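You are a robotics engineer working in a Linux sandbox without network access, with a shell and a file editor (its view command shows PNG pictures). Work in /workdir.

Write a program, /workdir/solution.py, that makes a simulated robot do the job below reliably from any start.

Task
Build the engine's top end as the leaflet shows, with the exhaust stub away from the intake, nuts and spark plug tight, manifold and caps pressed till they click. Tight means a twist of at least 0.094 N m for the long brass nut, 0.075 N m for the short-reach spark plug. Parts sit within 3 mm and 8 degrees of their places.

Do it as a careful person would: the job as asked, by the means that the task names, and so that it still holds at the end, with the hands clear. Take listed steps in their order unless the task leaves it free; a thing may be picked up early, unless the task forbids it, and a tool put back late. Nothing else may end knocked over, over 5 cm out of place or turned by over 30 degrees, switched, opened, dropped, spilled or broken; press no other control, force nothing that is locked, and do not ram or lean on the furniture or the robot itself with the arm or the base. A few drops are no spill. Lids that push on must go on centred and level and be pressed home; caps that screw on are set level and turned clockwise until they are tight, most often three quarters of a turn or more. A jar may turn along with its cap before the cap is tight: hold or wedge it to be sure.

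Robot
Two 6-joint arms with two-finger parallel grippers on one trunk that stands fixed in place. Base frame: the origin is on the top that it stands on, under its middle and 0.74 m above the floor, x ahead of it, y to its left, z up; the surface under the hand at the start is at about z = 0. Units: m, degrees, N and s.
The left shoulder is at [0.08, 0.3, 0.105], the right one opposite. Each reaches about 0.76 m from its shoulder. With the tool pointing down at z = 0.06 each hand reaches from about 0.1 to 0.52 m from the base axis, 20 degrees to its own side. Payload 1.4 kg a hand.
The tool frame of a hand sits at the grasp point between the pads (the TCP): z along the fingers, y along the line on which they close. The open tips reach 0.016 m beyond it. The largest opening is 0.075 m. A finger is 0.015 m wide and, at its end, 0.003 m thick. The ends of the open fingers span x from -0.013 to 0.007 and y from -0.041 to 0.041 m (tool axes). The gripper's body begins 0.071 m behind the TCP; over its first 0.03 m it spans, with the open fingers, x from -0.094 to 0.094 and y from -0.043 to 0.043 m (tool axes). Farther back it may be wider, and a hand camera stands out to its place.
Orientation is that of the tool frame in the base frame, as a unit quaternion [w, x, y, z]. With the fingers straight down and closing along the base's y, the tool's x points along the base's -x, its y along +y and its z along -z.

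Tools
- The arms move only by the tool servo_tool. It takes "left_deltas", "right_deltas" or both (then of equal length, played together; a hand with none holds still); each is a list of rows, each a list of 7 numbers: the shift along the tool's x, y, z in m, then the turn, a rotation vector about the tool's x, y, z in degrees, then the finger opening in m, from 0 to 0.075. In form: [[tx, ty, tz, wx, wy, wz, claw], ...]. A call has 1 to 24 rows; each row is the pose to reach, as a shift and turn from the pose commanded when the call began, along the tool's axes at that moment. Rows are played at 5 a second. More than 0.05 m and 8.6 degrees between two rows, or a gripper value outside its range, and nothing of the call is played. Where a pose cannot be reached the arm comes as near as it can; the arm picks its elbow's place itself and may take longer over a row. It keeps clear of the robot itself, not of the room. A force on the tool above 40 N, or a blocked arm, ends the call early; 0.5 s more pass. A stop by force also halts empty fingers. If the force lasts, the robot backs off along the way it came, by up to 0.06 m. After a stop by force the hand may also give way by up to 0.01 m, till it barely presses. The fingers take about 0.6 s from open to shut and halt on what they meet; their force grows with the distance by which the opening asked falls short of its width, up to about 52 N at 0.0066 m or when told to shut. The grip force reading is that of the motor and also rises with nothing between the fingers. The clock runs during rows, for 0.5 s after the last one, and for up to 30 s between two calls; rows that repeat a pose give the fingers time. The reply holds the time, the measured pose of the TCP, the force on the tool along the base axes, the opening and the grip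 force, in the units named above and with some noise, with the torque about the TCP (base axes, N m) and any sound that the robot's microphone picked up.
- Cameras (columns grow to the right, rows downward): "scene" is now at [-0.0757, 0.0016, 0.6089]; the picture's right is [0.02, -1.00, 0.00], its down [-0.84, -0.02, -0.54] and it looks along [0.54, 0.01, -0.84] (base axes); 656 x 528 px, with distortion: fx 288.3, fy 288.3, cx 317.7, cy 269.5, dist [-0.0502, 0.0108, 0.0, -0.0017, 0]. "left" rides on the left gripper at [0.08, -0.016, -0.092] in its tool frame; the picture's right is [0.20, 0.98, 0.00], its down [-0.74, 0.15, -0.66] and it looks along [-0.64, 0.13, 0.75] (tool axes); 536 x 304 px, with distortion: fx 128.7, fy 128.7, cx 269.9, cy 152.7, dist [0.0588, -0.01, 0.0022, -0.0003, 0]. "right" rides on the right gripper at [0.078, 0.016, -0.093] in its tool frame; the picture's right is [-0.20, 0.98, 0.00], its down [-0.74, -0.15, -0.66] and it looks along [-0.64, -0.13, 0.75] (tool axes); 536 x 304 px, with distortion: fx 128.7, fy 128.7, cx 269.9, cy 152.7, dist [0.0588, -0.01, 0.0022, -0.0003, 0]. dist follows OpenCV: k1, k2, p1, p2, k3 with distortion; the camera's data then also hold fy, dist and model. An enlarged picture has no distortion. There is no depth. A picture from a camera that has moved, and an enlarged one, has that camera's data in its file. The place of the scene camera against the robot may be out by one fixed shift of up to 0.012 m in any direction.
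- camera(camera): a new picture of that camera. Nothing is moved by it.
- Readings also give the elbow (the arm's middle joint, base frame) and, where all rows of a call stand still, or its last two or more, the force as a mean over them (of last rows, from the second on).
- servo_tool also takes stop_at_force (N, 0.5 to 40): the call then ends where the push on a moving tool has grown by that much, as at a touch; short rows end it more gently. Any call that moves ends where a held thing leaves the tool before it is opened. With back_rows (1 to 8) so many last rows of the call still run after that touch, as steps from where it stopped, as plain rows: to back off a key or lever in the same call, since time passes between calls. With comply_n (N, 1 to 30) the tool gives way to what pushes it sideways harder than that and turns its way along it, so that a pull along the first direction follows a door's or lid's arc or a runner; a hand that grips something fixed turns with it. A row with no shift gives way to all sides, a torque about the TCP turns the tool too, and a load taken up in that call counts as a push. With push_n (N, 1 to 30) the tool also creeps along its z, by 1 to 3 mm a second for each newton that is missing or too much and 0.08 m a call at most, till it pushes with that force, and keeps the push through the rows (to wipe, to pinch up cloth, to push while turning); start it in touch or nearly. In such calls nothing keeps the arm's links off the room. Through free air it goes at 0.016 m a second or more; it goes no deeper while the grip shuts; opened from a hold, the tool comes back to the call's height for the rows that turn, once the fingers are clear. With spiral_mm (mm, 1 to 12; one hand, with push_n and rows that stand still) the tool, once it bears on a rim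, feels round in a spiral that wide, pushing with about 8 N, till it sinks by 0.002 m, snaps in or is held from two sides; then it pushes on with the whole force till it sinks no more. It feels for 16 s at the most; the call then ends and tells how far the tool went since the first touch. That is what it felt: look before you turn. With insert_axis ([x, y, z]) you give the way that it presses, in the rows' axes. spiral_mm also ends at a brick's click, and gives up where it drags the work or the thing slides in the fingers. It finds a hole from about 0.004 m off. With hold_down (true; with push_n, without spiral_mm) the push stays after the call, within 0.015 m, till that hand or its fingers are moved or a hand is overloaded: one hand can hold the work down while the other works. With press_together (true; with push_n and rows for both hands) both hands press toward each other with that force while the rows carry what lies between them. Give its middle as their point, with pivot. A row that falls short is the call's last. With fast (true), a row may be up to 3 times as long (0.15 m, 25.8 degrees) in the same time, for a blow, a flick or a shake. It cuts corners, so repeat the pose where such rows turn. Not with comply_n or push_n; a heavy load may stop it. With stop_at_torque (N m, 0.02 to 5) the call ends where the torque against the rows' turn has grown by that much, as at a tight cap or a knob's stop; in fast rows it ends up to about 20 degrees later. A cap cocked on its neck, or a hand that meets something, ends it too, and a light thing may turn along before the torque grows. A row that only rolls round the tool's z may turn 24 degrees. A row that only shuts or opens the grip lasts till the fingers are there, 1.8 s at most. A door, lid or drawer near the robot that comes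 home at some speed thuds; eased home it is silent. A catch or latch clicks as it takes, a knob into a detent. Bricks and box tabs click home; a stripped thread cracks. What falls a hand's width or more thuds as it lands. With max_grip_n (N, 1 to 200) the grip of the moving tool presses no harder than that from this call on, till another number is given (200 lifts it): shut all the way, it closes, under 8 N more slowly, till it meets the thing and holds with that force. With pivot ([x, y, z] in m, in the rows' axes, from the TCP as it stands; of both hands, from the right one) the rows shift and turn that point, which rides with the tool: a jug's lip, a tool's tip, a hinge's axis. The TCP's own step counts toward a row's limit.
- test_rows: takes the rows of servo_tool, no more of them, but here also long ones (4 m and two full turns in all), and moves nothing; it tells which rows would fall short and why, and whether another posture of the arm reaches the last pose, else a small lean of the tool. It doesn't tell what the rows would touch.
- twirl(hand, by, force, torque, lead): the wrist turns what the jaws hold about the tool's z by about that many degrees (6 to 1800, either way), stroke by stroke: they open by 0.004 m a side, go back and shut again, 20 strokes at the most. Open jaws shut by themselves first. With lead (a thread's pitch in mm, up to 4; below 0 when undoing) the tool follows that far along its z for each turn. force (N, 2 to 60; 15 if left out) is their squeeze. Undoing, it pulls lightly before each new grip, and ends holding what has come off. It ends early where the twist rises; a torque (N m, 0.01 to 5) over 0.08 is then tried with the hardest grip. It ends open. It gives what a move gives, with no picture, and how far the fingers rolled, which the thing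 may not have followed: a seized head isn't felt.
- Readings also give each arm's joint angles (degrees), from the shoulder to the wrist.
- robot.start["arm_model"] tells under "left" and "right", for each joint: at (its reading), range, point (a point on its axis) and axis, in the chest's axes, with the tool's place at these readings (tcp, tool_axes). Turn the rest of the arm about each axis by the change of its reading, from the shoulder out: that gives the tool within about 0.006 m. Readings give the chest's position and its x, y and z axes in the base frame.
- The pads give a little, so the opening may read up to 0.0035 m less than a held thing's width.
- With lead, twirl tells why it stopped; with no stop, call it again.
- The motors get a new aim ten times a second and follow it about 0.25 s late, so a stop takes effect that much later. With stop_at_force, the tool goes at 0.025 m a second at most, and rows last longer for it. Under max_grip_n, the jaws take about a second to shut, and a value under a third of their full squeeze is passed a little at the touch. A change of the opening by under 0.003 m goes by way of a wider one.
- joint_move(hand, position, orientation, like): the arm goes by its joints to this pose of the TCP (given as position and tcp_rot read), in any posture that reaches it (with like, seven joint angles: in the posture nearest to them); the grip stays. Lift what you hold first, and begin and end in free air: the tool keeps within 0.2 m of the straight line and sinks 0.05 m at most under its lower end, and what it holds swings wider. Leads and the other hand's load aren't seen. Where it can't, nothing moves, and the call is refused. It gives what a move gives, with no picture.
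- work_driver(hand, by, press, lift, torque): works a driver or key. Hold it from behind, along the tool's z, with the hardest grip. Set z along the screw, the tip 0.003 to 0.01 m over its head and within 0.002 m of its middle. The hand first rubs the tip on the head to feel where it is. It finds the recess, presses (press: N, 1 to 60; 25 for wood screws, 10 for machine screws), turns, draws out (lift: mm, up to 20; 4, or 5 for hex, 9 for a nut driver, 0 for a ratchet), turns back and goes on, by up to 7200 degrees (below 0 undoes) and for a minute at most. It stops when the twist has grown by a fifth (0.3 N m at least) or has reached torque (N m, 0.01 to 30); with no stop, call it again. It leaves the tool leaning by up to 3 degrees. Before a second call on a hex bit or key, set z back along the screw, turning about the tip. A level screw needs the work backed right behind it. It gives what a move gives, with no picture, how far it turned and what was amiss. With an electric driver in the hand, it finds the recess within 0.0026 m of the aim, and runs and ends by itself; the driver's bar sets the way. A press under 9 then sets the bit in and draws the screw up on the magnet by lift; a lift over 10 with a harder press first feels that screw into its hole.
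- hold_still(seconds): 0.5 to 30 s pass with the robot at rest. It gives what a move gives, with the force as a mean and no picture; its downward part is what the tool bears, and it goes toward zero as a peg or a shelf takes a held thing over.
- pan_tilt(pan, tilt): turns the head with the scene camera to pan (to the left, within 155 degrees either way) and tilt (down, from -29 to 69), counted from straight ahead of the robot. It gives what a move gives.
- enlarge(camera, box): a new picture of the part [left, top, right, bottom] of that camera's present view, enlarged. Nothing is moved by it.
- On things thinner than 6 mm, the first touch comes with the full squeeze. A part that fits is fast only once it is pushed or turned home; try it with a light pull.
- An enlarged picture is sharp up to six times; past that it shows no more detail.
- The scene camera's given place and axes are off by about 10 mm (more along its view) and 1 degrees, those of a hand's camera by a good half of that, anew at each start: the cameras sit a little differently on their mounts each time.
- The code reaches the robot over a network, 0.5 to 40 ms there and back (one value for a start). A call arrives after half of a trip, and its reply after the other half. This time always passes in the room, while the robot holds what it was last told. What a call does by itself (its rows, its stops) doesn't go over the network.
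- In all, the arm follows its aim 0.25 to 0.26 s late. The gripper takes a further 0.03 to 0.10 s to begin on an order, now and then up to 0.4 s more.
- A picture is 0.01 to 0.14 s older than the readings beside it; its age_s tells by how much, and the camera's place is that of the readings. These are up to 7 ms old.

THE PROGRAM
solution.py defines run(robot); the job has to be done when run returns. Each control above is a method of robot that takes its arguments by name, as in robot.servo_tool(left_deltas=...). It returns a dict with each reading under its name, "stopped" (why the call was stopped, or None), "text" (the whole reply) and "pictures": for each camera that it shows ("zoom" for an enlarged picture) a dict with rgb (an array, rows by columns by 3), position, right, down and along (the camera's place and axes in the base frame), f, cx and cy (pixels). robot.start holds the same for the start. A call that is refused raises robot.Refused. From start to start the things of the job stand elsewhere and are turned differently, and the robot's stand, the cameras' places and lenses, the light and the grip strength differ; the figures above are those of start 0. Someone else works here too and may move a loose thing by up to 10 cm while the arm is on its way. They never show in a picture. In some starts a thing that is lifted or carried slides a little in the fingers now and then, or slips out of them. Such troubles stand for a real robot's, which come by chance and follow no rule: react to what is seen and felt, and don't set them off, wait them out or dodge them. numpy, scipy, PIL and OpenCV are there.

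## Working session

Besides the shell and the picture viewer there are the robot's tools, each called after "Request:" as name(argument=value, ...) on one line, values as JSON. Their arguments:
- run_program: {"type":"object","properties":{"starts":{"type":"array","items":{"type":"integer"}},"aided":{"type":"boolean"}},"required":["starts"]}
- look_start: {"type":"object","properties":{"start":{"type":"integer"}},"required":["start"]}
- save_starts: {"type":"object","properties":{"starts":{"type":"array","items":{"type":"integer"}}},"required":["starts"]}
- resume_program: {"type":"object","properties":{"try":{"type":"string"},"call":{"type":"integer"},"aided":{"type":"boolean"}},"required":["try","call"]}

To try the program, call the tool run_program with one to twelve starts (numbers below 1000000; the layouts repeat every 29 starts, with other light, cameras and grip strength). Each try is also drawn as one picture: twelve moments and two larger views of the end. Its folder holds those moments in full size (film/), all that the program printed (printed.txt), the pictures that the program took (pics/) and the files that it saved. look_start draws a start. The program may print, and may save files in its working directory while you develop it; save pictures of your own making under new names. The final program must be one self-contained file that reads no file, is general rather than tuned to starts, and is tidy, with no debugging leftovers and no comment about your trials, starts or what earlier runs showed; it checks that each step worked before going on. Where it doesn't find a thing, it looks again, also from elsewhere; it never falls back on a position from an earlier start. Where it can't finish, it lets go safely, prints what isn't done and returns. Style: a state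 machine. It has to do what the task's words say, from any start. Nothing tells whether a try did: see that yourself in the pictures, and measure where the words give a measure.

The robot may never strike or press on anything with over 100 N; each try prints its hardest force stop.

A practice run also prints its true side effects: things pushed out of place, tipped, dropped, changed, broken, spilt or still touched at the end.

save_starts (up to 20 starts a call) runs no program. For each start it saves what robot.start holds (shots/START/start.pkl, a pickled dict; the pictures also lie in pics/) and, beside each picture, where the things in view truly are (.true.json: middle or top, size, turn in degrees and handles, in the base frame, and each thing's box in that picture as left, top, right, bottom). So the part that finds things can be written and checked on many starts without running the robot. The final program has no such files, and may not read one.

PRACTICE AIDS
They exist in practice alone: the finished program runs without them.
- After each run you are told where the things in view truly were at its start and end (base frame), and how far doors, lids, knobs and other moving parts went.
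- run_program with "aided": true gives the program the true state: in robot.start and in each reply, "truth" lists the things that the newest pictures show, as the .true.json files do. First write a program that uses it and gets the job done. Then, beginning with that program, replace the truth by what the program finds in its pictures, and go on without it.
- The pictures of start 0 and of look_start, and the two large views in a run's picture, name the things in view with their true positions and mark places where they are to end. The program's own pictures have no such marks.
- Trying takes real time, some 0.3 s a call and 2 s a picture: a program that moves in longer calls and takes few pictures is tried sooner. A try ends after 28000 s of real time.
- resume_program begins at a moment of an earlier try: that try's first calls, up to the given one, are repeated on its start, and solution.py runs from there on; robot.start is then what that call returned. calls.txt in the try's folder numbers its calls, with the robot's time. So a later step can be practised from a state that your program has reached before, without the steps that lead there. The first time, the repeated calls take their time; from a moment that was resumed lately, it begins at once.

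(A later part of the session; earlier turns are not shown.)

```bash
cd /workdir && cat src/b_shapes.py src/d_kinematics.py | grep -v '#D$'
```

```text
# ---------------------------------------------------------------- the bench
# Its frame lies on the table under the bore: x away from the robot, the intake toward -y.

DECK, STUD_TOP, INTAKE_TOP, INTAKE_Y = 84.0, 178.0, 79.5, -82.0
STUDS = ((20, -26), (-20, 26), (20, 26), (-20, -26))
CORNERS = tuple(itertools.product((-1, 1), repeat=2))


def crankcase():
    crank = shift(z=43.8) @ turn(1, -90)
    pieces = [block(124, 190, 0, 8, step=4).at(0, -25),
              block(58.2, 78.2, 78, DECK, 7).where(lambda x, y, z: z > 83),
              block(52.3, 74.7, 8, 78, 4),
              lathe([(16.5, DECK), (16.5, 119.5), (14.5, 121.2), (0, 121.2)], 32),
              (lathe([(22, 56), (22, 73.5), (17.8, 73.5), (17.8, INTAKE_TOP), (0, INTAKE_TOP)], 32)
               + rim(oblong(17.4, 23.6, INTAKE_TOP))).at(0, INTAKE_Y),
              block(41.5, 105, 8, 56, 5).at(0, -52.5).where(lambda x, y, z: z < 52),
              lathe([(0, -51.4), (32.5, -51.4), (32.5, -36), (0, -36)], 32).moved(crank),
              lathe([(31.1, 26), (31.1, 33), (0, 33)], 32).moved(crank),
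              lathe([(13.7, 33), (13.7, 41), (0, 41)]).moved(crank),
              lathe([(5.5, 41), (5.5, 56), (0, 56)], 12).moved(crank)]
    pieces += [prism(circle(6.2, 8, 6), 12).at(51.2 * a, 84.2 * b - 25).where(lambda x, y, z: z > 11.9)
               for a, b in CORNERS]
    stud = lathe([(3, DECK), (3, STUD_TOP - 1.8), (2, STUD_TOP), (0, STUD_TOP)], 16, 1.5)
    return pieces + [stud.at(x, y).where(lambda x, y, z: abs(z - STUD_TOP + 1.8) > 0.1) for x, y in STUDS]


def boards():
    pieces = [block(7, 190, 9, 17).at(34.4, 230.4)]
    for x, y, length, width in ((-17.9, 230.4, 165, 220), (-7.8, -290.3, 185, 200)):
        pieces.append(block(length, width, 0, 9, step=3).at(x, y).where(lambda x, y, z: z > 8))
        pieces += [prism(circle(3.3, 9, 12), 10.4).at(x + a * (length / 2 - 7), y + b * (width / 2 - 7))
                   for a, b in CORNERS]
    pieces += [block(75, 5.8, 9, 17).at(-52.8, y) for y in (154.4, 196.6, 264.6, 306.8)]
    return pieces + [prism(circle(3, 9, 12), 15).at(-14.8, y) for y in (-220.7, -270.7)]


HOLDERS = ((50, -230.3, 13.4, 7.2, 21.5), (45, -350.4, 20.5, 14.2, 29.7))
RINGS = [lathe([(outer, 9), (outer, top), (inner, top), (inner, 9)]).at(x, y) for x, y, outer, inner, top in HOLDERS]
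FIXTURES = crankcase() + boards()
BENCH = sum(FIXTURES + RINGS)
NEIGHBOURS = [block(120, 220, 0, 100).at(372, 420), prism(circle(42, 0), 70).at(360, -408),
              prism(circle(58, 0), 85).at(68, 600), prism(circle(52, 0), 35).at(-58, 603),
              block(2000, 100, 0, 2000, step=2000).at(0, -686), block(100, 2000, 0, 2000, step=2000).at(475, 0)]
TABLE = block(3000, 3000, -40, 0, step=3000)
LEAFLET = block(300, 427, -4, 0, step=10).at(150).moved(turn(1, -60)).where(lambda x, y, z: z > 1.732 * x - 0.1)
FOOTING = [lathe([(50, 0), (50, 8), (0, 8)], 32).where(lambda x, y, z: z > 7.9)] + [
    block(68, 200, 0, 2, 8).at(60, y).where(lambda x, y, z: (z > 1.9) & (abs(y) < 255)) for y in (-300, 300)]


# ---------------------------------------------------------------- the hand

def finger():
    """One finger in the tool's frame, with its pad on y = 0."""
    sections = ((-60, 8.0, -70.5, 4.4, 23.6, 2.6), (-49.0, 8.0, -65.5, 3.4, 23.6, 2.6), (-11.5, 5.3, -30.0, 0.8, 7.6, -0.5),
                (3.6, 5.5, -16.8, 0.0, 5.0, 0), (12.0, 5.5, -8.8, 0, 3.4, 0), (16, 5.5, -5.4, 0, 3.1, 0))
    rings = [np.array([(front - bevel, back, z), (rear, back, z), (rear, pad, z), (front, pad, z)])
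             for z, front, rear, pad, back, bevel in sections]
    return loft(rings + [np.broadcast_to(rings[-1].mean(0), (4, 3))], 2).where(lambda x, y, z: z > -50)


FINGER = finger()
TIP = 17.0
TOE = np.array([(x, y, TIP) for x in (-6.5, -3, 0, 3, 6) for y in (0, 3)])
HEEL = [(x, y, max(21 + 0.9 * x, -58)) for x in range(-93, -50, 7) for y in np.linspace(3, min(-0.3 * x, 24), 4)]
FINGER_SKIN = np.r_[TOE, HEEL, [p for p in FINGER.dots(3.0) if 2 < p[2] < 15], [p for p in FINGER.dots(6.0) if p[2] <= 2]]
PALM = block(98, 88, -92, -61, step=100).at(-45)
PALM_SKIN = PALM.dots(10.0)
WRIST = PALM + prism(circle(40, -205, 8), -92, 200).at(-44) + block(80, 30, -112, -88, step=100).at(35)
LENS = block(40, 40, -28, -2, step=100)
LIMB = lathe([(0, -45), (45, -45), (45, 300), (0, 300)], 8, 400)
PEDESTAL = prism(circle(50, 0, 8), 140, 400)
POLE = loft([circle(20, 100, 8), circle(20, 550, 8) - (68, 0, 0)], 500) + prism(circle(52, 0, 8), 50, 400)


def fingers(opening):
    one = FINGER.at(0, opening / 2)
    return one + one.moved(np.diag([1.0, -1, 1, 1]))


def toes(opening):
    one = TOE + (0, opening / 2, 0)
    return np.r_[one, one * (1, -1, 1)]


def hand_skin(opening):
    one = FINGER_SKIN + (0, opening / 2, 0)
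    return np.r_[one, one * (1, -1, 1), PALM_SKIN]


# ---------------------------------------------------------------- the parts

Hold = collections.namedtuple("Hold", "width bottom top depth aside price", defaults=[0.0, 0.0])
Hold.__doc__ = """A band round a part for the pads, how deep the tips go past its top, how far beside the axis, and
how much less it is liked than the part's first hold."""


class Kind:
    """A sort of part. Its frame lies in the middle of its underside as it is fitted.

    tints: the least and most of its colour (see tint); period: the turn about its axis that leaves it the same (0 if
    it is round); facets: the same for where it can be gripped; rests: the tilts about y at which it can lie;
    reversible: either end may go down."""

    def __init__(self, name, shape, tints, holds, period=0, facets=None, rests=(0,), reversible=False, mass=0.01,
                 squeeze=200):
        self.name, self.shape, self.tints, self.period = name, shape, np.array(tints), period
        self.holds = [Hold(*each) for each in holds]
        self.facets = period if facets is None else facets
        self.rests, self.reversible, self.mass, self.squeeze = rests, reversible, mass, squeeze
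        self.corners = np.unique(shape.faces.reshape(-1, 3).round(2), axis=0)
        self.height = float(self.corners[:, 2].max())
        self.middle = np.array([0, 0, self.height / 2])
        self.radius = float(np.linalg.norm(self.corners - self.middle, axis=1).max())
        self.skin = shape.dots(max(4.0, self.radius / 7))
        self._sketches, self._rests = {}, {}

    def sketch(self, eye):
        """A rough outline as seen from an eye given in the part's frame."""
        key = tuple(np.round(6 * unit(eye - self.middle)))
        if key not in self._sketches:
            points, along = outline(self.shape, np.eye(4), self.middle + 300 * unit(np.array(key)), most=200)
            every = max(1, len(points) // 48)
            self._sketches[key] = points[::every], along[::every]
        return self._sketches[key]

    def resting(self, x, y, level, yaw, tilt):
        """The pose in which the part lies on a level with its middle over (x, y)."""
        if (yaw, tilt) not in self._rests:
            T = turn(2, yaw) @ turn(1, tilt) @ turn(2, 30 if self.period == 60 else 0) @ shift(*-self.middle)
            self._rests[yaw, tilt] = shift(z=-self.underside(T)) @ T
        return shift(x, y, level) @ self._rests[yaw, tilt]

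    def tilt(self, T):
        """How far the part is from standing as it is fitted."""
        return 90 - abs(90 - tilt_of(T)) if self.reversible else tilt_of(T)

    def underside(self, T):
        return float(apply(T, self.corners)[:, 2].min())


def tube(outer, inner, height, bevel):
    return lathe([(inner, 0), (outer - bevel, 0), (outer, bevel), (outer, height - bevel), (outer - bevel, height),
                  (inner, height), (inner, 0)], 24, 1.2)


def cup(outer, inner, height):
    return lathe([(0, height - 2), (inner, height - 2), (inner, 0), (outer, 0), (outer, height - 1),
                  (outer - 1, height), (0, height)], 32, 2).where(lambda x, y, z: (z < 1) | (np.hypot(x, y) > inner + 0.2))


def stud_holes(radius, z):
    return sum(rim(circle(radius, z, 16)).at(y, x) for x, y in STUDS)


def gasket(bore, hole):
    return block(78, 58, 0, 1, 7) + rim(circle(bore, 1, 48)) + stud_holes(hole, 1)


STUB = lathe([(9.5, 39), (9.5, 54), (0, 54)], step=1).moved(shift(z=21) @ turn(1, 90))


def cylinder():
    holes = rim(circle(17, 0, 48)) + stud_holes(5.1, 0)
    return (block(78, 58, 0, 56, 7).where(lambda x, y, z: (z < 0.1) | (z > 55.9)) + STUB
            + holes.at(z=56) + holes.moved(turn(0, 180)))


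def head():
    bosses = sum(lathe([(7.8, 7), (7.8, 23.6), (3.5, 23.6), (3.5, 7)], 16).at(y, x) for x, y in STUDS)
    bosses += lathe([(13.2, 7), (13.2, 23.8), (7.2, 23.8), (7.2, 7)], 32)
    fins = sum(block(76, 1.6, 7, 22.4, step=8).at(0, 7.1 * k) for k in (-1.5, -0.5, 0.5, 1.5))
    return block(78, 58, 0, 7, 7) + (bosses + fins).where(lambda x, y, z: z > 22.3) + stud_holes(3.5, 0).moved(turn(0, 180))


def plug():
    return (lathe([(0, 0), (5.5, 0), (6.1, 0.7), (6.1, 11.2), (9.5, 11.2), (9.5, 20.3)], step=2)
            + prism(circle(12.1, 20.3, 6), 29.8, 2).moved(turn(2, 30))
            + lathe([(5.8, 29.8), (5.1, 59), (4.2, 60.3), (2.5, 60.3), (2.5, 68), (0, 68)], 16, 2))


def reed():
    wedge = loft([oblong(0, 0, 0), oblong(2.4, 22.3, 0), oblong(16.5, 22.3, 20)], 1)
    petal = rim(oblong(14.8, 18.5, 0), 1.5).moved(shift(4.4, 0, 8.2) @ turn(1, 109.4))
    wedge += petal + petal.moved(turn(2, 180))
    return wedge + lathe([(0, 20), (16, 20), (16, 22.7), (11, 22.7), (11, 35), (8.1, 35), (8.1, 22.7)], 32, 2)


def manifold():
    return lathe([(11.5, 17), (18.2, 11), (18.2, 0), (22, 0), (22, 13), (13.6, 19.5), (13.6, 34), (11.5, 34),
                  (11.5, 17)], 32).where(lambda x, y, z: (z < 0.1) | (z > 33.9) | (np.hypot(x, y) > np.interp(z, (11, 19.5), (21, 13))))


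def nut():
    hole = rim(circle(3.2, 0, 16))
    return prism(circle(7.5, 0, 6), 18, 1.2).moved(turn(2, 30)) + hole.at(z=18) + hole.moved(turn(0, 180))


METAL, BLACK = ((-0.7, -0.4, -0.6), (3, 0.0, -0.05)), ((-4, -0.5, -0.6), (-0.25, 0.0, -0.05))
DOWEL = Kind("dowel", tube(4.85, 3.4, 19, 0.5), BLACK, [(9.7, 0, 19, 11)], rests=(0, 90), reversible=True)
BASE_GASKET = Kind("base gasket", gasket(18.3, 5.2), ((-1, -1.2, -0.3), (1, -0.35, 0.3)), [(58, 0, 1, 6, 22)], 180,
                   rests=(0, 11), reversible=True, squeeze=25)
CYLINDER = Kind("cylinder", cylinder(), METAL, [(58, 0, 56, 20)], 360, 180, rests=(0, -90), mass=0.42)
HEAD_GASKET = Kind("head gasket", gasket(17.2, 3.4), ((-1.5, -0.3, -0.5), (2, 0.8, 1)), [(58, 0, 1, 6)], 180,
                   rests=(0, 11), reversible=True, squeeze=25)
HEAD = Kind("head", head(), BLACK, [(58, 0, 7, 7)], 180, rests=(0, 90, 180), mass=0.15)
WASHER = Kind("washer", tube(7.5, 3.4, 3, 0.4), METAL, [(15, 0, 3, 5, -2.5)], rests=(0, 27, 90), reversible=True)
NUT = Kind("nut", nut(), ((-1.5, -0.2, 0.2), (1, 0.4, 1.5)), [(13, 0, 18, 12)], 60, 30, rests=(0, 90), reversible=True)
PLUG = Kind("spark plug", plug(), METAL, [(21, 20.3, 29.8, 12), (10.5, 44, 59, 10, 0, 10)], 60, 30,
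            rests=(0, 82, 98), mass=0.05)
SUPPRESSOR = Kind("suppressor cap", cup(10, 6.5, 43), ((-1.5, 0.2, 0.15), (1, 1.1, 1.5)), [(20, 0, 43, 18)],
                  rests=(0, 90, 180))
REED = Kind("reed valve", reed(), ((-1.5, -0.4, -0.6), METAL[1]), [(21, 22.7, 35, 9), (32, 20, 22.7, 6.5, 0, 1)],
            180, 0, rests=(0, 54, 112, 180))
MANIFOLD = Kind("manifold", manifold(), BLACK, [(27.2, 19.5, 34, 12), (44, 0, 13, 11, 0, 1)], rests=(0, 90, 112, 180))
DUST_CAP = Kind("red cap", cup(17.5, 14, 11.5), ((-1.5, 0.55, -0.5), (1, 2, 0.25)), [(35, 0, 11.5, 9)],
                rests=(0, 90, 180))


Thread = collections.namedtuple("Thread", "depth pitch tight")
Thread.__doc__ = """How far over its seat a thread takes, its pitch and the twist (N m) at which it is tight."""


class Step:
    """A part's place on the engine, the height at which its underside first meets its guide, and either its thread
    or the least, the best and the most that it is left to slide down by itself. A part that clicks home is pressed on
    its top with the fingertips so far apart. Below the safe height it can't fall off."""

    def __init__(self, kind, place, entry, thread=None, slide=(0, 0, 0), tips=None, yaw=90):
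        self.kind, self.seat, self.entry = kind, shift(*place) @ turn(2, yaw), entry - place[2]
        self.thread, self.slide, self.tips, self.clicks = thread, slide, tips, tips is not None
        self.safe = {REED: 9, MANIFOLD: 7}.get(kind, min(self.entry - 6, slide[2] + 20))


STEPS = [*(Step(DOWEL, (x, y, 79.5), STUD_TOP, slide=(0, 3, 45)) for x, y in STUDS[:2]),
         Step(BASE_GASKET, (0, 0, DECK), STUD_TOP, slide=(7, 11, 35)),
         Step(CYLINDER, (0, 0, 85), STUD_TOP),
         Step(HEAD_GASKET, (0, 0, 141), STUD_TOP, slide=(7, 11, 15)),
         Step(HEAD, (0, 0, 142), STUD_TOP, slide=(0, 0, 4)),
         *(Step(WASHER, (x, y, 166), STUD_TOP, slide=(2, 2, 6)) for x, y in STUDS),
         *(Step(NUT, (x, y, 169), STUD_TOP, Thread(6.0, 1.0, 0.094)) for x, y in STUDS),
         Step(PLUG, (0, 0, 154.8), 166, Thread(5.2, 1.25, 0.075)),
         Step(SUPPRESSOR, (0, 0, 184.5), 222.8, slide=(3, 3, 11), tips=0),
         Step(REED, (0, INTAKE_Y, 59.5), INTAKE_TOP, slide=(0, 0, 8), yaw=0),
         Step(MANIFOLD, (0, INTAKE_Y, 74.2), 94.5, slide=(2, 2, 6), tips=20),
         Step(DUST_CAP, (0, INTAKE_Y, 99.3), 108, slide=(3, 3, 3), tips=0)]
KINDS = (CYLINDER, HEAD, BASE_GASKET, HEAD_GASKET, MANIFOLD, DUST_CAP, SUPPRESSOR, PLUG, REED, NUT, WASHER, DOWEL)


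# ---------------------------------------------------------------- kinematics

SIDE = {"left": 1, "right": -1}
DOWN = pose(np.diag([-1.0, 1.0, -1.0]))
FLANGE = pose(np.array([[0, 0, 1.0], [0, 1, 0], [-1, 0, 0]]), (166.3, 0, -44))
AXES = (2, 1, 1, 1, 2, 0)
LINKS = ((0, 0, 0), (20, 0, 0), (0, 0, 264), (245, 0, 60), (74, 0, 0), (0, 0, 0))
LIMITS = ((-148, -88, -72, -88, -88, -118), (148, 118, 85, 88, 88, 118))
STIFFNESS = (80, 80, 80, 10, 10, 10)
MASSES = ((1, 1.3, (0, 0, 132)), (2, 0.9, (122, 0, 54)), (3, 0.47, (60, 0, 50)), (4, 0.4, (10, 0, 0)),
          (5, 0.6, (65, 0, -3)))
FINGER_EDGES = np.concatenate([np.linspace(a, b, 8) for a, b in itertools.pairwise(
    ((4, 1, 8), (3, 23, -70), (-87, 24, -72), (-5, 1, 10)))])
CAMERA_EDGE = np.array([(83, -21, -95), (92, -19, -110)])


def foot(hand):
    return np.array([60.0, 300.0 * SIDE[hand], 105.0])


def chain(hand, q):
    """The frames of the six links and of the tool."""
    frames, T = [], shift(*foot(hand))
    for axis, link, angle in zip(AXES, LINKS, q):
        joint = turn(axis, angle)
        joint[:3, 3] = link
        T = T @ joint
        frames.append(T)
    return frames + [T @ FLANGE]


def joints(hand, T):
    """The joint angles for a tool pose, or None beyond the arm's length."""
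    wrist = T @ inv(FLANGE)
    x, y, z = wrist[:3, 3] - foot(hand)
    swing = math.degrees(math.atan2(y, x))
    M = turn(2, -swing) @ wrist
    sway, pitch = math.asin(max(-1, min(1, M[1, 0]))), math.atan2(-M[2, 0], M[0, 0])
    roll = math.atan2(-M[1, 2], M[1, 1])
    out, up = math.hypot(x, y) - 20 - 74 * math.cos(pitch), z + 74 * math.sin(pitch)
    upper, fore = 264, math.hypot(245, 60)
    cosine = (out * out + up * up - upper * upper - fore * fore) / (2 * upper * fore)
    if abs(cosine) > 1:
        return None
    bend = math.acos(cosine)
    shoulder = math.atan2(out, up) - math.atan2(fore * math.sin(bend), upper + fore * cosine)
    elbow = bend - math.atan2(245, 60)
    return np.r_[swing, np.degrees([shoulder, elbow, pitch - shoulder - elbow, sway, roll])]


def leeway(q):
    """How far the joints are from their nearest end."""
    if q is None:
        return -99.0
    return float(min((q - LIMITS[0]).min(), (LIMITS[1] - q).min()))


def clipped(q):
    return np.clip(q, np.add(LIMITS[0], -0.5), np.add(LIMITS[1], 0.5))


def berth(hand, q, opening):
    """How far the hand at these readings is outside the zone round its body that the robot won't enter."""
    frames = chain(hand, q)
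    if frames[-1][0, 3] > 330:
        return math.inf
    one = FINGER_EDGES + (0, opening / 2, 0)
    points = apply(frames[-1], np.r_[one, one * (1, -1, 1), CAMERA_EDGE * (1, SIDE[hand], 1)])
    x, y, z = points.T
    beyond = np.array([(np.hypot(x - 60, np.maximum(abs(abs(y) - 300) - 70, 0)) - 45, z - 65), (np.hypot(x, y) - 57, z - 56)])
    stands = np.linalg.norm(np.maximum(beyond, 0), axis=1) + np.minimum(beyond.max(1), 0)
    x, y, z = apply(inv(frames[1]), points).T
    shoulder = np.sqrt((x + 41) ** 2 + (abs(y) + 20) ** 2 + (z - 23) ** 2) - 101.5
    upper_arm = np.sqrt(x * x + y * y + np.minimum(z, 0) ** 2) - 45.5
    return float(min(stands.min(), shoulder.min(), upper_arm.min()))


def burden(frames, load):
    """The torques (N m) that gravity puts on the joints with a load (kg) in the hand."""
    torque = np.zeros(6)
    for link, mass, centre in (*MASSES, (6, load, (0, 0, 15))):
        x, y, _ = apply(frames[link], centre)
        for j in range(1, min(link, 5) + 1):
            axis, origin = frames[j][:3, AXES[j]], frames[j][:3, 3]
            torque[j] += 0.00981 * mass * (axis[1] * (x - origin[0]) - axis[0] * (y - origin[1]))
    return torque


class Calibration:
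    """A Kalman filter for where the bench stands and for how cameras and joints differ from their readings.

    It holds the bench's shift and turn, the scene camera's error and, for each arm, the joints' offsets, their
    sag under load, their play and the errors of the tool's frame and of the arm's stand."""

    FIRST = {"left": 10, "right": 40}
    PLAY = np.array([0.06, 0.06, 0.08, 0.08, 0.08, 0.1])
    BACKLASH = np.array([0.135, 0.05, 0, 0.02, 0.06, 0.04])
    TRUEST = np.array([0.0, 26, -15, 80, 0, 0])

    def __init__(self, x=0.0, y=0.0):
        mean = np.r_[np.zeros(7), 0.07, 0.08, 0.28, 0.8, 0.3, np.zeros(6), 0.8, 0, -2.1, 0, 0, 0, 3.3, 0, -2.7, 0, -0.96, 0]
        arm = np.diag(np.r_[0.45, 0.25, 0.3, 2.6, 1.8, 2.2, 0.01, 0.02, 0.04, 0.15, 0.3, 0.3, self.PLAY,
                            [0.8] * 3, [0.2] * 3, [1.0] * 3, [0.2] * 3])
        for j in range(6):
            bent = self.TRUEST + arm[:6, j]
            arm[24:27, j] = (chain("left", self.TRUEST)[-1] - chain("left", bent)[-1])[:3, 3]
        self.x = np.r_[x, y, np.zeros(8), mean, mean]
        self.P = np.diag(np.r_[30, 30, 0.3, 3, 10, 10, 15, 1.2, 1.2, 1.2, np.zeros(60)] ** 2)
        self.P[10:40, 10:40] = self.P[40:, 40:] = arm @ arm.T
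        self._ends = None, {}
        self._lag = {hand: np.zeros(6) for hand in SIDE}

    def bench(self):
        """The bench's pose in the robot's base frame."""
        return shift(*self.x[:3]) @ turn(2, self.x[3])

    def head(self, read):
        """The scene camera's pose in the base frame."""
        return read @ nudged(np.eye(4), self.x[4:10])

    def _arm(self, hand):
        if self._ends[0] is not self.x:
            self._ends = self.x, {}
        if hand not in self._ends[1]:
            offset, sag, play, tool, stand = self.x[self.FIRST[hand]:][:30].reshape(5, 6)
            stand = inv(self.bench()) @ about(np.eye(4), foot(hand) * (0, 1, 0))(stand)
            self._ends[1][hand] = stand, offset + play + self._lag[hand], sag, nudged(np.eye(4), tool)
        return self._ends[1][hand]

    def frames(self, hand, q, load=0.0):
        """The links and the tool in the bench's frame at these readings."""
        stand, offset, sag, tool = self._arm(hand)
        frames = stand @ chain(hand, q + offset + sag * burden(chain(hand, q), load))
        frames[-1] = frames[-1] @ tool
        return frames

    def reading(self, hand, T, load=0.0):
        """The joint readings at which the tool has a pose on the bench, or None out of reach."""
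        stand, offset, sag, tool = self._arm(hand)
        q = joints(hand, inv(stand) @ T @ inv(tool))
        if leeway(q) < -3:
            return None
        return q - offset - sag * burden(chain(hand, q - offset), load)

    def moved(self, hand, path):
        """Follows the backlash along a path of readings, and forgets the play of joints that have moved."""
        steps = np.diff(path, axis=0)
        for step in steps:
            self._lag[hand] = np.clip(self._lag[hand] - step, -self.BACKLASH, self.BACKLASH)
        at = self.FIRST[hand] + 12 + np.arange(6)
        kept = np.ones(len(self.x))
        kept[at] = np.exp(-np.abs(steps).sum(0) / 8)
        self.x, self.P = self.x * kept, self.P * np.outer(kept, kept)
        self.P[at, at] += (1 - kept[at] ** 2) * self.PLAY ** 2

    def slopes(self, camera):
        """How the pose that camera() gives changes with the filter's state."""
        now, x, columns = camera(), self.x, []
        for step in 0.01 * np.eye(len(x)):
            self.x = x + step
            columns.append(gap(now, camera()) / 0.01)
        self.x = x
        return np.array(columns).T

    def spread(self, J):
        return J @ self.P @ J.T + np.diag(np.tile([0.02] * 3 + [0.002] * 3, len(J) // 6) ** 2)

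    def assume(self, camera, T):
        """Takes the likeliest state in which the camera has that pose, without becoming any surer."""
        for _ in range(2):
            J = self.slopes(camera)
            self.x = self.x + self.P @ J.T @ np.linalg.solve(self.spread(J), gap(camera(), T))

    def learn(self, J, fit):
        spread, information = self.spread(J), fit.information / 4
        self.x = self.x + self.P @ J.T @ np.linalg.solve(spread, fit.x)
        gain = self.P @ J.T @ np.linalg.solve(np.eye(len(J)) + information @ spread, information)
        self.P = self.P - gain @ J @ self.P
        self.P = (self.P + self.P.T) / 2
```

```bash
cd /workdir && cat src/e_world.py src/f_seeing.py src/i_surveying.py | grep -v '#D$'; awk 'length>125 {print FILENAME": "FNR": "length}' solution.py
```

```text
# ---------------------------------------------------------------- what stands where

def solid(points, top=None):
    """An upright box or cylinder round the points: middle, direction, half sides, rounding and top."""
    flat = np.ascontiguousarray(points[:, :2], np.float32)
    top = points[:, 2].max() if top is None else top
    (x, y), (length, width), angle = cv2.minAreaRect(flat)
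    radius = float(np.linalg.norm(flat - (x, y), axis=1).max())
    if math.pi * radius ** 2 < length * width:
        return [x, y, 1, 0, 0, 0, radius, top]
    return [x, y, math.cos(math.radians(angle)), math.sin(math.radians(angle)), length / 2, width / 2, 0, top]


def stepped(points, shares=(0, 0.3, 0.5, 0.7)):
    """Solids that follow a body where it narrows toward its top."""
    low, high = points[:, 2].min(), points[:, 2].max()
    solids = []
    for lower, upper in zip(shares, (*shares[1:], 1)):
        step = solid(points[points[:, 2] >= low + lower * (high - low)], low + upper * (high - low))
        if solids and sum(step[4:7]) > sum(solids[-1][4:7]) - 1.5:
            solids[-1][7] = step[7]
        else:
            solids.append(step)
    return solids


def beside(solids, points):
    """How far each point is from each solid, seen from above."""
    x, y, c, s, a, b, rounding, _ = solids.T[:, :, None]
    dx, dy = points[:, 0] - x, points[:, 1] - y
    u, v = np.abs(c * dx + s * dy) - a, np.abs(c * dy - s * dx) - b
    return np.sqrt(np.maximum(u, 0) ** 2 + np.maximum(v, 0) ** 2) + np.minimum(np.maximum(u, v), 0) - rounding


def floor_under(solids, points, margin):
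    """The top of the highest solid that comes within a margin of each point, seen from above."""
    return ((beside(solids, points) < margin) * solids[:, 7:]).max(0)


def distances(solids, points, far=40.0):
    """How far each point is from the nearest solid."""
    low, high = points.min(0), points.max(0)
    close = beside(solids, (low + high)[None] / 2)[:, 0] < far + norm((high - low)[:2]) / 2
    solids = solids[close & (solids[:, 7] > low[2] - far)].astype(np.float32)
    points = points.astype(np.float32)
    side, over = beside(solids, points), points[:, 2] - solids[:, 7:]
    apart = np.where((side > 0) & (over > 0), np.sqrt(side * side + over * over), np.maximum(side, over))
    return apart.min(0, initial=far)


FIXED = np.array([solid(piece.faces.reshape(-1, 3)) for piece in FIXTURES + NEIGHBOURS + [TABLE]]
                 + [[x + dx, y + dy, 1, 0, 0, 0, (outer - inner) / 2, top] for x, y, outer, inner, top in HOLDERS
                    for dx, dy, _ in circle((outer + inner) / 2, 0, int(outer))])


class Part:
    """A part with its pose, how well it showed there and from where. It is suspect if a second look didn't show it."""

    def __init__(self, kind, T, score, eye):
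        self.kind, self.T, self.score, self.eye = kind, T, score, eye
        self.fitted = self.suspect = False

    @property
    def middle(self):
        return apply(self.T, self.kind.middle)

    @property
    def skin(self):
        return apply(self.T, self.kind.skin)

    def overlaps(self, other):
        """Whether the two can't both be there, or are one part seen at two depths."""
        if self.kind is other.kind and norm(np.cross(other.middle - self.middle, unit(self.eye - self.middle))) < 6:
            return True
        return any(beside(np.array([solid(a.skin)]), b.middle[None])[0, 0] < 0
                   and b.skin[:, 2].min() < a.skin[:, 2].max() - 0.6 and a.skin[:, 2].min() < b.skin[:, 2].max() + 1
                   for a, b in ((self, other), (other, self))) or norm(self.middle - other.middle) < 8


class World:
    """The bench with the parts that are known to lie on it or to sit on the engine."""

    def __init__(self):
        self.calibration = Calibration()
        self.leaflet = None
        self.parts, self.mirages, self.unseen = [], [], np.zeros((0, 3))

    @property
    def base(self):
        return inv(self.calibration.bench())

    @property
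    def complete(self):
        return sum(not part.suspect for part in self.parts) == len(STEPS)

    @property
    def doubts(self):
        return [part for part in self.parts if part.score < CLEAR and not part.suspect]

    @property
    def blind(self):
        """Solids for the spots that no picture has shown."""
        return np.c_[self.unseen[:, :2], np.tile([1, 0, 0, 0, 8, 0], (len(self.unseen), 1))]

    def loose(self, kind):
        return [part for part in self.parts if part.kind is kind and not part.fitted]

    def bodies(self, but=None):
        return [(BENCH, np.eye(4))] + [(part.kind.shape, part.T) for part in self.parts if part is not but]

    def furniture(self):
        """The solids of everything but the parts."""
        robot = [circle(52, 60), circle(42, 130), circle(24, 330) - (8, 0, 0), circle(40, 700) - (50, 0, 0)]
        robot += [ring + (60, y, 0) for y in (-300, 300) for ring in (circle(40, 140), oblong(68, 200, 2))]
        board = [oblong(200 - x, 435, 1.74 * (x + 10)) + (100 + x / 2 - 3, 0, 0) for x in range(0, 150, 10)]
        return np.r_[FIXED, [solid(apply(self.base, ring)) for ring in robot],
                     [solid(apply(self.leaflet, ring)) for ring in board]]

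    def solids(self, but=None):
        parts = [step for part in self.parts if part is not but for step in stepped(part.skin)]
        return np.r_[self.furniture(), np.reshape(parts, (-1, 8))]

    def floors(self):
        """The solids on which a part may rest."""
        solids = np.r_[self.furniture(), np.reshape([solid(part.skin) for part in self.parts if part.fitted], (-1, 8))]
        engine = np.hypot(*solids[:, :2].T) < 100
        return solids[(solids[:, 4:6].max(1) > 16) & (engine | (solids[:, 7] < 18))]


def unrest(solids, kind, T):
    """How deep a part with that pose would be in the solids, or how far from support one side of it would be.
    A thin part that leans needs a floor under its foot and something higher to lean on."""
    points = apply(T, kind.skin)
    apart = distances(solids, points, 10.0)
    sides = circle(1, 0, 8) @ (points - apply(T, kind.middle)).T > -0.1 * kind.radius
    lacks = [-apart.min(), np.where(sides, apart, 10).min(1).max()]
    if kind.height < 4 and 15 < kind.tilt(T) < 70:
        lowest = points[[points[:, 2].argmin()]]
        floor = floor_under(solids, lowest, 0.5)[0]
        lacks += [lowest[0, 2] - floor, beside(solids[solids[:, 7] > floor + 1.5], points).min(initial=10)]
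    return float(max(lacks))


def supported(floors, kind, T, eye):
    """The poses like T, on the line of sight through it, in which a part rests on one of the floors."""
    middle, found = apply(T, kind.middle), []
    levels = np.unique(floors[:, 7])[::-1]
    moves = (levels - kind.underside(T))[:, None] * (middle - eye) / (middle[2] - eye[2])
    for level, move, apart in zip(levels, moves, beside(floors, middle + moves).T):
        if (apart[floors[:, 7] == level].min() < (0.5 * kind.radius if kind.height < 2 else 2.5)
                and apart[floors[:, 7] > level].min(initial=0) > -1.5):
            found.append(shift(*move) @ T)
    return found


# ---------------------------------------------------------------- finding things in pictures

TRACE, FAINT, CLEAR = 0.29, 0.38, 0.56


def edges_in(view, shape, others, most):
    """The edge points of a fixed shape that a picture shows, and their directions."""
    inside = view.shows(view.project(shape.edges[:, 0]), -10)
    return outline(Shape(shape.faces, shape.edges[inside]), np.eye(4), view.eye, others, most)


def match(views, kind, T, spread, others, reach=5, trust=0.55, slack=()):
    """Fits a part to pictures. Gives how well it shows there, with that much trust in what is hidden, and its pose.
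    The slack tells how far each camera may be off its place along its own axes."""
    place, start, score = about(T, kind.middle), None, 0.0
    if slack:
        spread = np.pad(spread, (0, np.size(slack))) + np.diag(np.r_[np.zeros(6), np.ravel(slack)] ** 2)
    for width in (reach, 3):
        edges, share = [], 0.0
        for k, view in zip(itertools.count(6, 3), views):
            points, along = outline(kind.shape, T, view.eye, most=260)
            spots, screens = apply(T, points), others + [body for body in view.near if body[0] is not kind.shape]
            seen = view.tells_of(spots) & ~hidden(spots, view.eye, screens, 2.5)
            if seen.sum() >= max(12, 0.3 * len(seen)):
                edges.append((view, points[seen], along[seen],
                              lambda x, k=k, back=inv(view.T): shift(*x[k:k + 3]) @ back @ place(x[:6])))
                share = max(share, seen.mean())
        if not edges:
            return 0.0, T
        fit = Fit(edges, spread, width, start)
        T, start = place(fit.x[:6]), fit.x
        score = fit.score * min(1.0, trust + (1 - trust) * share / 0.75) * min(1.0, 0.4 + 3 * fit.variety)
        if score < 0.25:
            break
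    return score, T


def facing_right(views, kind, T, others, bias):
    """T, or T turned by half a turn if the cylinder's stub shows better so, by more than the bias."""
    def evidence(P):
        total = 0.0
        for view in views:
            screens = others + [(kind.shape, P)] + [body for body in view.near if body[0] is not kind.shape]
            points, along = outline(STUB, P, view.eye, screens)
            if len(points) > 10:
                fit = Fit([(view, points, along, lambda x: inv(view.T) @ nudged(P, x))], [0.5] * 3 + [0.1] * 3, 3)
                total += (fit.score - 0.33) * fit.count
        return total

    return T @ turn(2, 180) if kind is CYLINDER and evidence(T @ turn(2, 180)) > evidence(T) + bias else T


def follow(view, kind, guesses, spread, others, stray, normal):
    """Finds a part that is near one of the guessed poses, up to stray away in the plane with that normal."""
    middle = apply(guesses[0], kind.middle)
    scale = view.f / apply(inv(view.T), middle)[2]
    small = view.halved(round(math.log2(kind.radius * scale / 32)))
    reach, found = min(int(stray * scale * small.f / view.f) + 2, 70), []
    for T in guesses:
        points, along = outline(kind.shape, T, view.eye, most=200)
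        score, moved = peak(small.slide(*small.trace(inv(view.T) @ T, points, along), reach))
        middle = apply(T, kind.middle)
        ray = small.rays(small.project(middle) + moved)
        found.append((score, shift(*view.eye - middle + ray * ((middle - view.eye) @ normal) / (ray @ normal)) @ T))
    starts = guesses[:1] + [T for _, T in sorted(found, key=lambda each: -each[0])[:3]]
    return max((match([view], kind, T, spread, others, 7) for T in starts), key=lambda each: each[0])


def tint(view, kind, T, others):
    """The part's colour, without glare, against that of the wood."""
    points = apply(T, kind.middle + 0.85 * (kind.skin[::1 + len(kind.skin) // 150] - kind.middle))
    uv = view.project(points[~hidden(points, view.eye, others)])
    u, v = uv[view.shows(uv)].round().astype(int).T
    if not len(u):
        return np.zeros(3)
    matt = view.rgb[v, u].min(1) < 235
    return np.median(colour_of(view.rgb[v, u][matt | (matt.mean() < 0.2)]), 0) - view.wood


def hunt(floors, view, kind, tilts, allowed):
    """Poses at which the picture has edges like those of a part at rest, with rough scores."""
    cell, found = 0.12 * view.f, []
    spans = [(np.arange(n) + 0.5) * size / n for size in (view.width, view.height) for n in [math.ceil(size / cell)]]
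    pixels = np.array(list(itertools.product(*spans)))
    ledges = floors[floors[:, 7] > 18][:, (0, 1, 7)] + (0, 0, kind.height / 3)
    spots = np.r_[view.on_level(pixels[view.rays(pixels)[:, 2] < -0.25], 6 + kind.height / 3),
                  ledges[view.shows(view.project(ledges))]]
    for x, y, z in spots[allowed(spots, 0.1 * np.linalg.norm(spots - view.eye, axis=1))]:
        across = 2 * kind.radius * view.f / apply(inv(view.T), (x, y, z))[2]
        small = view.halved(round(math.log2(across / 42)))
        reach = min(int(0.06 * small.f) + 2, 70)
        for tilt in tilts if across > 13 else ():
            period = kind.period if tilt % 180 == 0 else 180 if kind.reversible and tilt == 90 else 360
            for yaw in range(0, period or 1, 12 if kind.radius > 30 else 45 if kind is WASHER else 20):
                T = kind.resting(x, y, z - kind.height / 3, yaw, tilt)
                edges = small.trace(inv(view.T) @ T, *kind.sketch(apply(inv(T), view.eye)))
                found.append((*peak(small.slide(*edges, reach)), small, T))
    poses = []
    for score, moved, small, T in sorted(found, key=lambda each: -each[0])[:40]:
        middle = apply(T, kind.middle)
        T = shift(*small.on_level(small.project(middle) + moved, middle[2]) - middle) @ T
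        rests = [P for P in supported(floors, kind, T, view.eye) if allowed(apply(P, kind.middle)[None], 0)[0]]
        poses += [(score * likeness(view, kind, P, []), view, P) for P in rests]
    return poses


def looseness(kind, T):
    """How far the pose of a part at rest may differ from a guess at it."""
    rocking = 5 if kind.height < 2 else 0.3 if abs(T[2, 2]) > 0.99 else 3
    return 4, 4, 0.3 + 0.4 * rocking, rocking, rocking, 12


def likeness(view, kind, T, others):
    """1 where the picture has the part's colour, less the more it differs."""
    colour = tint(view, kind, T, others)
    excess = np.maximum(np.maximum(kind.tints[0] - colour, colour - kind.tints[1]), 0)
    return max(0.4, 1 - float(excess @ (1, 2.5, 2.5)))


def at_rest(world, view, kind, T, reach, trust):
    """The part that a picture shows near a pose. It scores less where its colour or the way it lies is unlikely."""
    others = world.bodies()
    score, T = match([view], kind, T, looseness(kind, T), others, reach, trust)
    if score > FAINT:
        score *= likeness(view, kind, T, others + view.near)
        score -= 0.035 * min(max(unrest(world.solids(), kind, T) - 1.2, 0), 4)
        score -= (0.1 if kind.radius > 40 else 0.02) * (kind.tilt(T) > 45)
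    return Part(kind, T, score, view.eye)


def sightings(world, views, kind, tilts, allowed, tries):
    """Parts of a kind that the pictures may show, where allowed(spots, margin) holds."""
    floors, tried, parts = world.floors(), [], []
    for view in views:
        if view.explained is None:
            built = sum((part.kind.shape.moved(part.T) for part in world.parts if part.fitted), BENCH)
            view.explain(*edges_in(view, built, view.near, 3000))
    rough = sorted((each for view in views for each in hunt(floors, view, kind, tilts, allowed)), key=lambda e: -e[0])
    for _, view, T in rough:
        spot = apply(T, kind.middle)
        known = any(norm(spot - part.middle) < 8 for part in world.parts)
        if len(tried) < tries and not known and sum(norm(spot - other) < kind.radius for other in tried) < 4:
            tried.append(spot)
            parts.append(at_rest(world, view, kind, T, *((8, 0.55) if kind.radius > 20 else (4, 0.25))))
    return parts


def discover(world, views, kind, allowed):
    """Adds to the world the parts of a kind that it lacks or suspects, as far as the pictures show them.
    A part that shows clearly takes the place of smaller ones that were seen in it."""
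    seen, kept = [part for part in world.loose(kind) if part.suspect], []
    world.parts = [part for part in world.parts if part not in seen]
    wanted = sum(step.kind is kind for step in STEPS) - sum(part.kind is kind for part in world.parts)
    mirages = [part for part in world.mirages if part.kind is kind]
    firm = [part for part in world.parts if part.fitted or part.kind.radius > 0.6 * kind.radius]
    for tilts in (kind.rests[:1], kind.rests[1:]):
        if sum(part.score > CLEAR + 0.1 for part in kept) < wanted:
            seen, kept = seen + sightings(world, views, kind, tilts, allowed, 12 + 12 * wanted), []
            for part in sorted(seen, key=lambda each: -each.score):
                rivals = kept + (firm if part.score > CLEAR else world.parts + mirages)
                if (part.score > min(0.5, FAINT + 0.04 * len(mirages)) and len(kept) < wanted
                        and not any(map(part.overlaps, rivals))):
                    kept.append(part)
    for part in kept:
        part.T = facing_right(views, kind, part.T, world.bodies(), 0)
    world.parts = [part for part in world.parts if not any(each.overlaps(part) for each in kept)] + kept


def by_size(world, view, kind, T):
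    """The pose near T that suits a close picture best, whatever the part may rest on."""
    sight = unit(view.eye - apply(T, kind.middle))
    found = [match([view], kind, shift(*depth * sight) @ T, (5, 5, 5, 2, 2, 8), world.bodies(), 7) for depth in (0, -7, 7)]
    return max(found, key=lambda each: each[0] + 0.02 * (each is found[0]))[1]


def confirm(world, view, part):
    """Corrects a loose part's pose by a picture from elsewhere, or suspects it if that doesn't show it."""
    kind, middle, sight = part.kind, part.middle, unit(part.eye - part.middle)
    world.parts.remove(part)
    guesses = [part.T] + supported(world.floors(), kind, part.T, part.eye)
    bulky = kind.radius > 11 and kind.height > 2
    guesses += [by_size(world, view, kind, shift(*depth * sight) @ part.T) for depth in (8, 16, 24) if bulky]
    seen = [at_rest(world, view, kind, T, 8, 0.55) for T in guesses]
    for tilt in kind.rests:
        seen += sightings(world, [view], kind, [tilt],
                          lambda spots, margin: np.linalg.norm(spots - middle, axis=1) < 35 + margin, 4)
    best = max(seen, key=lambda found: found.score + 0.025 * (found is seen[0])
               - 0.012 * min(norm(np.cross(found.middle - middle, sight)), 8))
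    best.T = by_size(world, view, kind, best.T) if bulky else best.T
    part.suspect = best.score < (TRACE if part.score > CLEAR and norm(best.middle - middle) < 3 else FAINT)
    if part.suspect:
        part.score = min(part.score, FAINT + 0.05)
    else:
        if kind is CYLINDER and best.T[:3, 0] @ part.T[:3, 0] < 0:
            best.T = best.T @ turn(2, 180)
        part.T, part.eye = facing_right([view], kind, best.T, world.bodies(), 10), best.eye
        part.score = max(best.score, CLEAR)
    world.parts.append(part)


def anchor(world, view, camera, shape=BENCH, reach=8):
    """Teaches the calibration what the fixed edges in a picture say about the pose that camera() gives."""
    T = view.T = camera()
    points, along = edges_in(view, shape, view.near + world.bodies()[1:], 1000)
    if len(points) < 70:
        return 0.0
    J = world.calibration.slopes(camera)
    spread = world.calibration.spread(J)
    fit = Fit([(view, points, along, lambda x: inv(nudged(T, x)))], spread, reach)
    surprise = math.sqrt(fit.x @ np.linalg.solve(spread, fit.x))
    if fit.score < FAINT or surprise > 8:
        return 0.0
    world.calibration.learn(J, fit)
    view.T = camera()
    return fit.score


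def locate(world, view, camera, shape=BENCH):
    """As anchor, for a picture in which the shape may be far from where it is expected."""
    T = view.T = camera()
    points, along = outline(shape, np.eye(4), view.eye, view.near, 1200)
    inside = view.shows(view.project(points))
    if inside.sum() < 70:
        return 0.0
    points, along, small, guesses = points[inside], along[inside], view.halved(), []
    ahead = unit(points.mean(0) - view.eye)
    for roll, depth in itertools.product((-6, -3, 0, 3, 6), (-20, 0, 20)):
        guess = nudged(T, np.r_[ahead * depth, ahead * roll])
        score, moved = peak(small.slide(*small.trace(inv(guess), points, along), 40))
        guesses.append((score, guess @ shift(*(-moved * apply(inv(guess), points.mean(0))[2] / small.f))))
    spread = world.calibration.spread(world.calibration.slopes(camera))
    fits = [Fit([(view, points, along, lambda x: inv(nudged(T, x)))], spread, 12, gap(T, guess))
            for _, guess in sorted(guesses, key=lambda each: -each[0])[:5]]
    best = max(fits, key=lambda fit: fit.score)
    if best.score < FAINT:
        return 0.0
    world.calibration.assume(camera, nudged(T, best.x))
    return anchor(world, view, camera, shape)


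# ---------------------------------------------------------------- getting one's bearings

GROUND = np.array(list(itertools.product(range(-45, 676, 15), range(-540, 541, 15), [0.0])))


def find_mount(arm):
    """Finds where the hand's camera really sits from how it sees the fingers."""
    seen = []
    for opening in (70, 40, 10):
        arm.jaws(opening)
        view = arm.look(apply(arm.tool, (-5, 0, -25)), 300)
        seen.append((view, *outline(fingers(arm.opening), np.eye(4), arm.mount[:3, 3])))
    guesses = []
    for depth in range(-20, 21, 4):
        T = arm.given_mount @ shift(z=depth)
        score, moved = peak(sum(view.slide(*view.trace(inv(T), *edges), 45) for view, *edges in seen))
        guesses.append((score, T @ shift(*(-moved * (108 - depth) / view.f))))
    guess = max(guesses, key=lambda each: each[0])[1]
    fit = Fit([(*each, lambda x: inv(nudged(guess, x))) for each in seen], [8] * 3 + [0.3] * 3, 10)
    if fit.score < FAINT:
        raise Setback("the fingers don't show in the hand's camera")
    arm.mount = nudged(guess, fit.x)


def find_bench(rig):
    """Places the bench roughly by the engine's blue plate, then finely by its edges and the robot's own feet."""
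    world, whole = rig.world, rig.lenses["scene"]
    spots = np.array([(x, y, 8.0) for x in range(100, 600, 4) for y in range(-350, 350, 4)])
    spots = spots[whole.shows(whole.project(spots))]
    u, v = whole.project(spots).round().astype(int).T
    blueness = whole.tones[v, u] @ (-1, 0, 1)
    blue = spots[blueness > 0.28 * np.median(blueness) + 0.72 * np.percentile(blueness, 99.5)]
    blue = blue[np.linalg.norm(blue - np.median(blue, 0), axis=1) < 150]
    if len(blue) < 100:
        raise Setback("the engine's plate isn't in view")
    world.calibration = calibration = Calibration(np.percentile(blue[:, 0], 2) + 60, np.percentile(blue[:, 1], 98) - 68)
    view = rig.scene(rig.scene_pixel((-100, -30, 0)), 430)
    if not locate(world, view, rig.head_pose):
        raise Setback("the engine isn't in view")
    base = world.base
    view.near = []
    locate(world, view, lambda: base @ calibration.head(whole.read), sum(FOOTING).moved(base))


def find_leaflet(rig):
    view = rig.scene(rig.scene_pixel((260, 0, 100)), 600)
    found = []
    for y, yaw in itertools.product((-80, 0, 80), range(-12, 13, 3)):
        T = shift(215, y) @ turn(2, yaw)
        edges, small = outline(LEAFLET, T, view.eye), view.halved()
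        moved = peak(small.slide(*small.trace(inv(view.T) @ T, *edges), 25))[1]
        middle = apply(T, edges[0]).mean(0)
        T = shift(*small.on_level(small.project(middle) + moved, middle[2]) - middle) @ T
        fit = Fit([(view, *edges, lambda x: inv(view.T) @ nudged(T, x))], (30, 30, 1, 0.1, 1, 5), 14)
        found.append((fit.score, nudged(T, fit.x)))
    score, T = max(found, key=lambda each: each[0])
    if score < FAINT:
        raise Setback("the leaflet isn't in view")
    rig.world.leaflet = shift(*T[:2, 3]) @ turn(2, yaw_of(T))


def scene_tiles(rig):
    """Overlapping enlargements of all of the table that the arms reach."""
    lens, f = rig.lenses["scene"], 1050
    size = np.array([lens.width, lens.height]) * lens.f / f
    tiles = []
    far, near = (rig.scene_pixel(apply(rig.world.base, (x, 0, 0)))[1] for x in (700, -70))
    for v in np.linspace(far + size[1] / 2, near - size[1] / 2, 3):
        for u in np.linspace(-1, 1, 4) * (min(0.95 * lens.f, lens.width / 2) - size[0] / 2) + lens.centre[0]:
            tiles.append(rig.scene((u, v), f))
    return tiles


def facing(arm, point, back, height, lean, roll=0.0):
    """The tool's pose on the arm's side of a point, leaning toward it."""
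    x, y, _ = point - apply(arm.world.base, foot(arm.hand))
    return (shift(*point) @ turn(2, math.degrees(math.atan2(y, x))) @ shift(-back, 0, height)
            @ turn(1, -lean) @ turn(2, roll) @ DOWN)


def find_arm(arm):
    """Learns an arm's errors by looking at the engine from two sides."""
    for learn, posture in ((locate, (60, 245, 28, 0)), (anchor, (130, 165, 20, 50 * SIDE[arm.hand]))):
        arm.travel(arm.told(facing(arm, np.zeros(3), *posture)), claw=60)
        if not learn(arm.world, arm.look((0, -15, 80), 250), arm.camera_pose):
            raise Setback("the hand's camera doesn't show the engine")
    arm.park()


def open_ground(world):
    """A test for spots at which a loose part may be, with a margin."""
    solids, ground = world.furniture(), np.array([solid(apply(world.base, GROUND))])
    solids = solids[(solids[:, 7] > 30) & (np.hypot(*solids[:, :2].T) > 100)]
    return lambda spots, margin: (beside(solids, spots).min(0) > -margin) & (beside(ground, spots)[0] < 20 + margin)


def table_spots(world):
    """Spots all over the table, at the height of a small part."""
    spots = np.r_[apply(world.base, GROUND), np.array(HOLDERS)[:, :3]]
    solids = world.solids()
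    spots[:, 2] = floor_under(solids, spots, 4) + 4
    return spots[spots[:, 2] < 23]


def in_sight(view, spots, bodies, farthest=math.inf):
    """Which of the spots show well in a picture."""
    local, back = apply(inv(view.T), spots), view.eye - spots
    seen = (view.shows(view.pixels(local), 0.06 * view.height) & (unit(local)[:, 2] > 0.65)
            & (np.linalg.norm(back, axis=1) < farthest) & (unit(back)[:, 2] > 0.5))
    if seen.any():
        seen[seen] = ~hidden(spots[seen], view.eye, bodies + view.near)
    return seen


def vantages(rig, spots, farthest=340):
    """Arms and readings at which the hand's camera sees some of the spots, and which; those that see most come first."""
    world = rig.world
    solids, bodies, found = world.solids(), world.bodies() + rig.stands(), []
    for arm, swing, reach, roll in itertools.product(rig.arms, range(-125, 126, 25), (190, 320, 450), (0, -55, 55, -110, 110)):
        x, y, _ = apply(world.base, foot(arm.hand) + reach * turn(2, swing)[:3, 0])
        q = arm.reading(facing(arm, np.array([x, y, 0]), 0, 125, 8, roll))
        if leeway(q) > 2 and room(arm, q, solids, 20, shy=18) > 16:
            lens, tool = copy.copy(rig.lenses[arm.hand]), arm.frames(q)[-1]
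            lens.T, lens.near = tool @ arm.mount, [(fingers(0), tool)]
            worth = 1.6 - np.linalg.norm(spots - lens.eye, axis=1) / farthest
            if worth @ in_sight(lens, spots, [], farthest) > 0.7 * max((each[0] for each in found), default=0):
                seen = in_sight(lens, spots, bodies, farthest)
                found.append((worth @ seen, arm, q, seen))
    return [each[1:] for each in sorted(found, key=lambda each: -each[0]) if each[0] > 0]


def look_out(rig, spots):
    """Takes a hand's camera to where it shows many of the spots. Gives its pictures and which spots are dealt with."""
    for arm, q, seen in vantages(rig, spots)[:4]:
        try:
            arm.other.park()
            arm.travel(q, claw=0)
        except Setback:
            continue
        wanted, views = spots[seen], []
        while len(wanted):
            ways = unit(wanted - arm.camera_pose()[:3, 3])
            middle = (ways @ ways.T > 0.93).sum(1).argmax()
            views.append(arm.look(wanted[middle], 300))
            anchor(rig.world, views[-1], arm.camera_pose)
            wanted = wanted[~in_sight(views[-1], wanted, []) & (ways @ ways[middle] < 0.99)]
        return views, seen
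    return [], np.ones(len(spots), bool)
solution.py: 409: 136
solution.py: 733: 126
solution.py: 2020: 127
solution.py: 2201: 127
solution.py: 2418: 128
```

```bash
cd /workdir && for n in 409 733 2020 2201 2418; do sed -n ${n}p solution.py; done
```

```text
                  (11.5, 17)], 32).where(lambda x, y, z: (z < 0.1) | (z > 33.9) | (np.hypot(x, y) > np.interp(z, (11, 19.5), (21, 13))))
    beyond = np.array([(np.hypot(x - 60, np.maximum(abs(abs(y) - 300) - 70, 0)) - 45, z - 65), (np.hypot(x, y) - 57, z - 56)])
    for arm, swing, reach, roll in itertools.product(rig.arms, range(-125, 126, 25), (190, 320, 450), (0, -55, 55, -110, 110)):
            stuck = 0 if self.offset[2] < before - (1.5 if stuck else 3) else stuck + (2 if before < self.step.slide[2] else 1)
        cramped = [part for part in self.world.parts if self.step.kind is CYLINDER and shut_in(self.world, self.rig.arms, part)]
```

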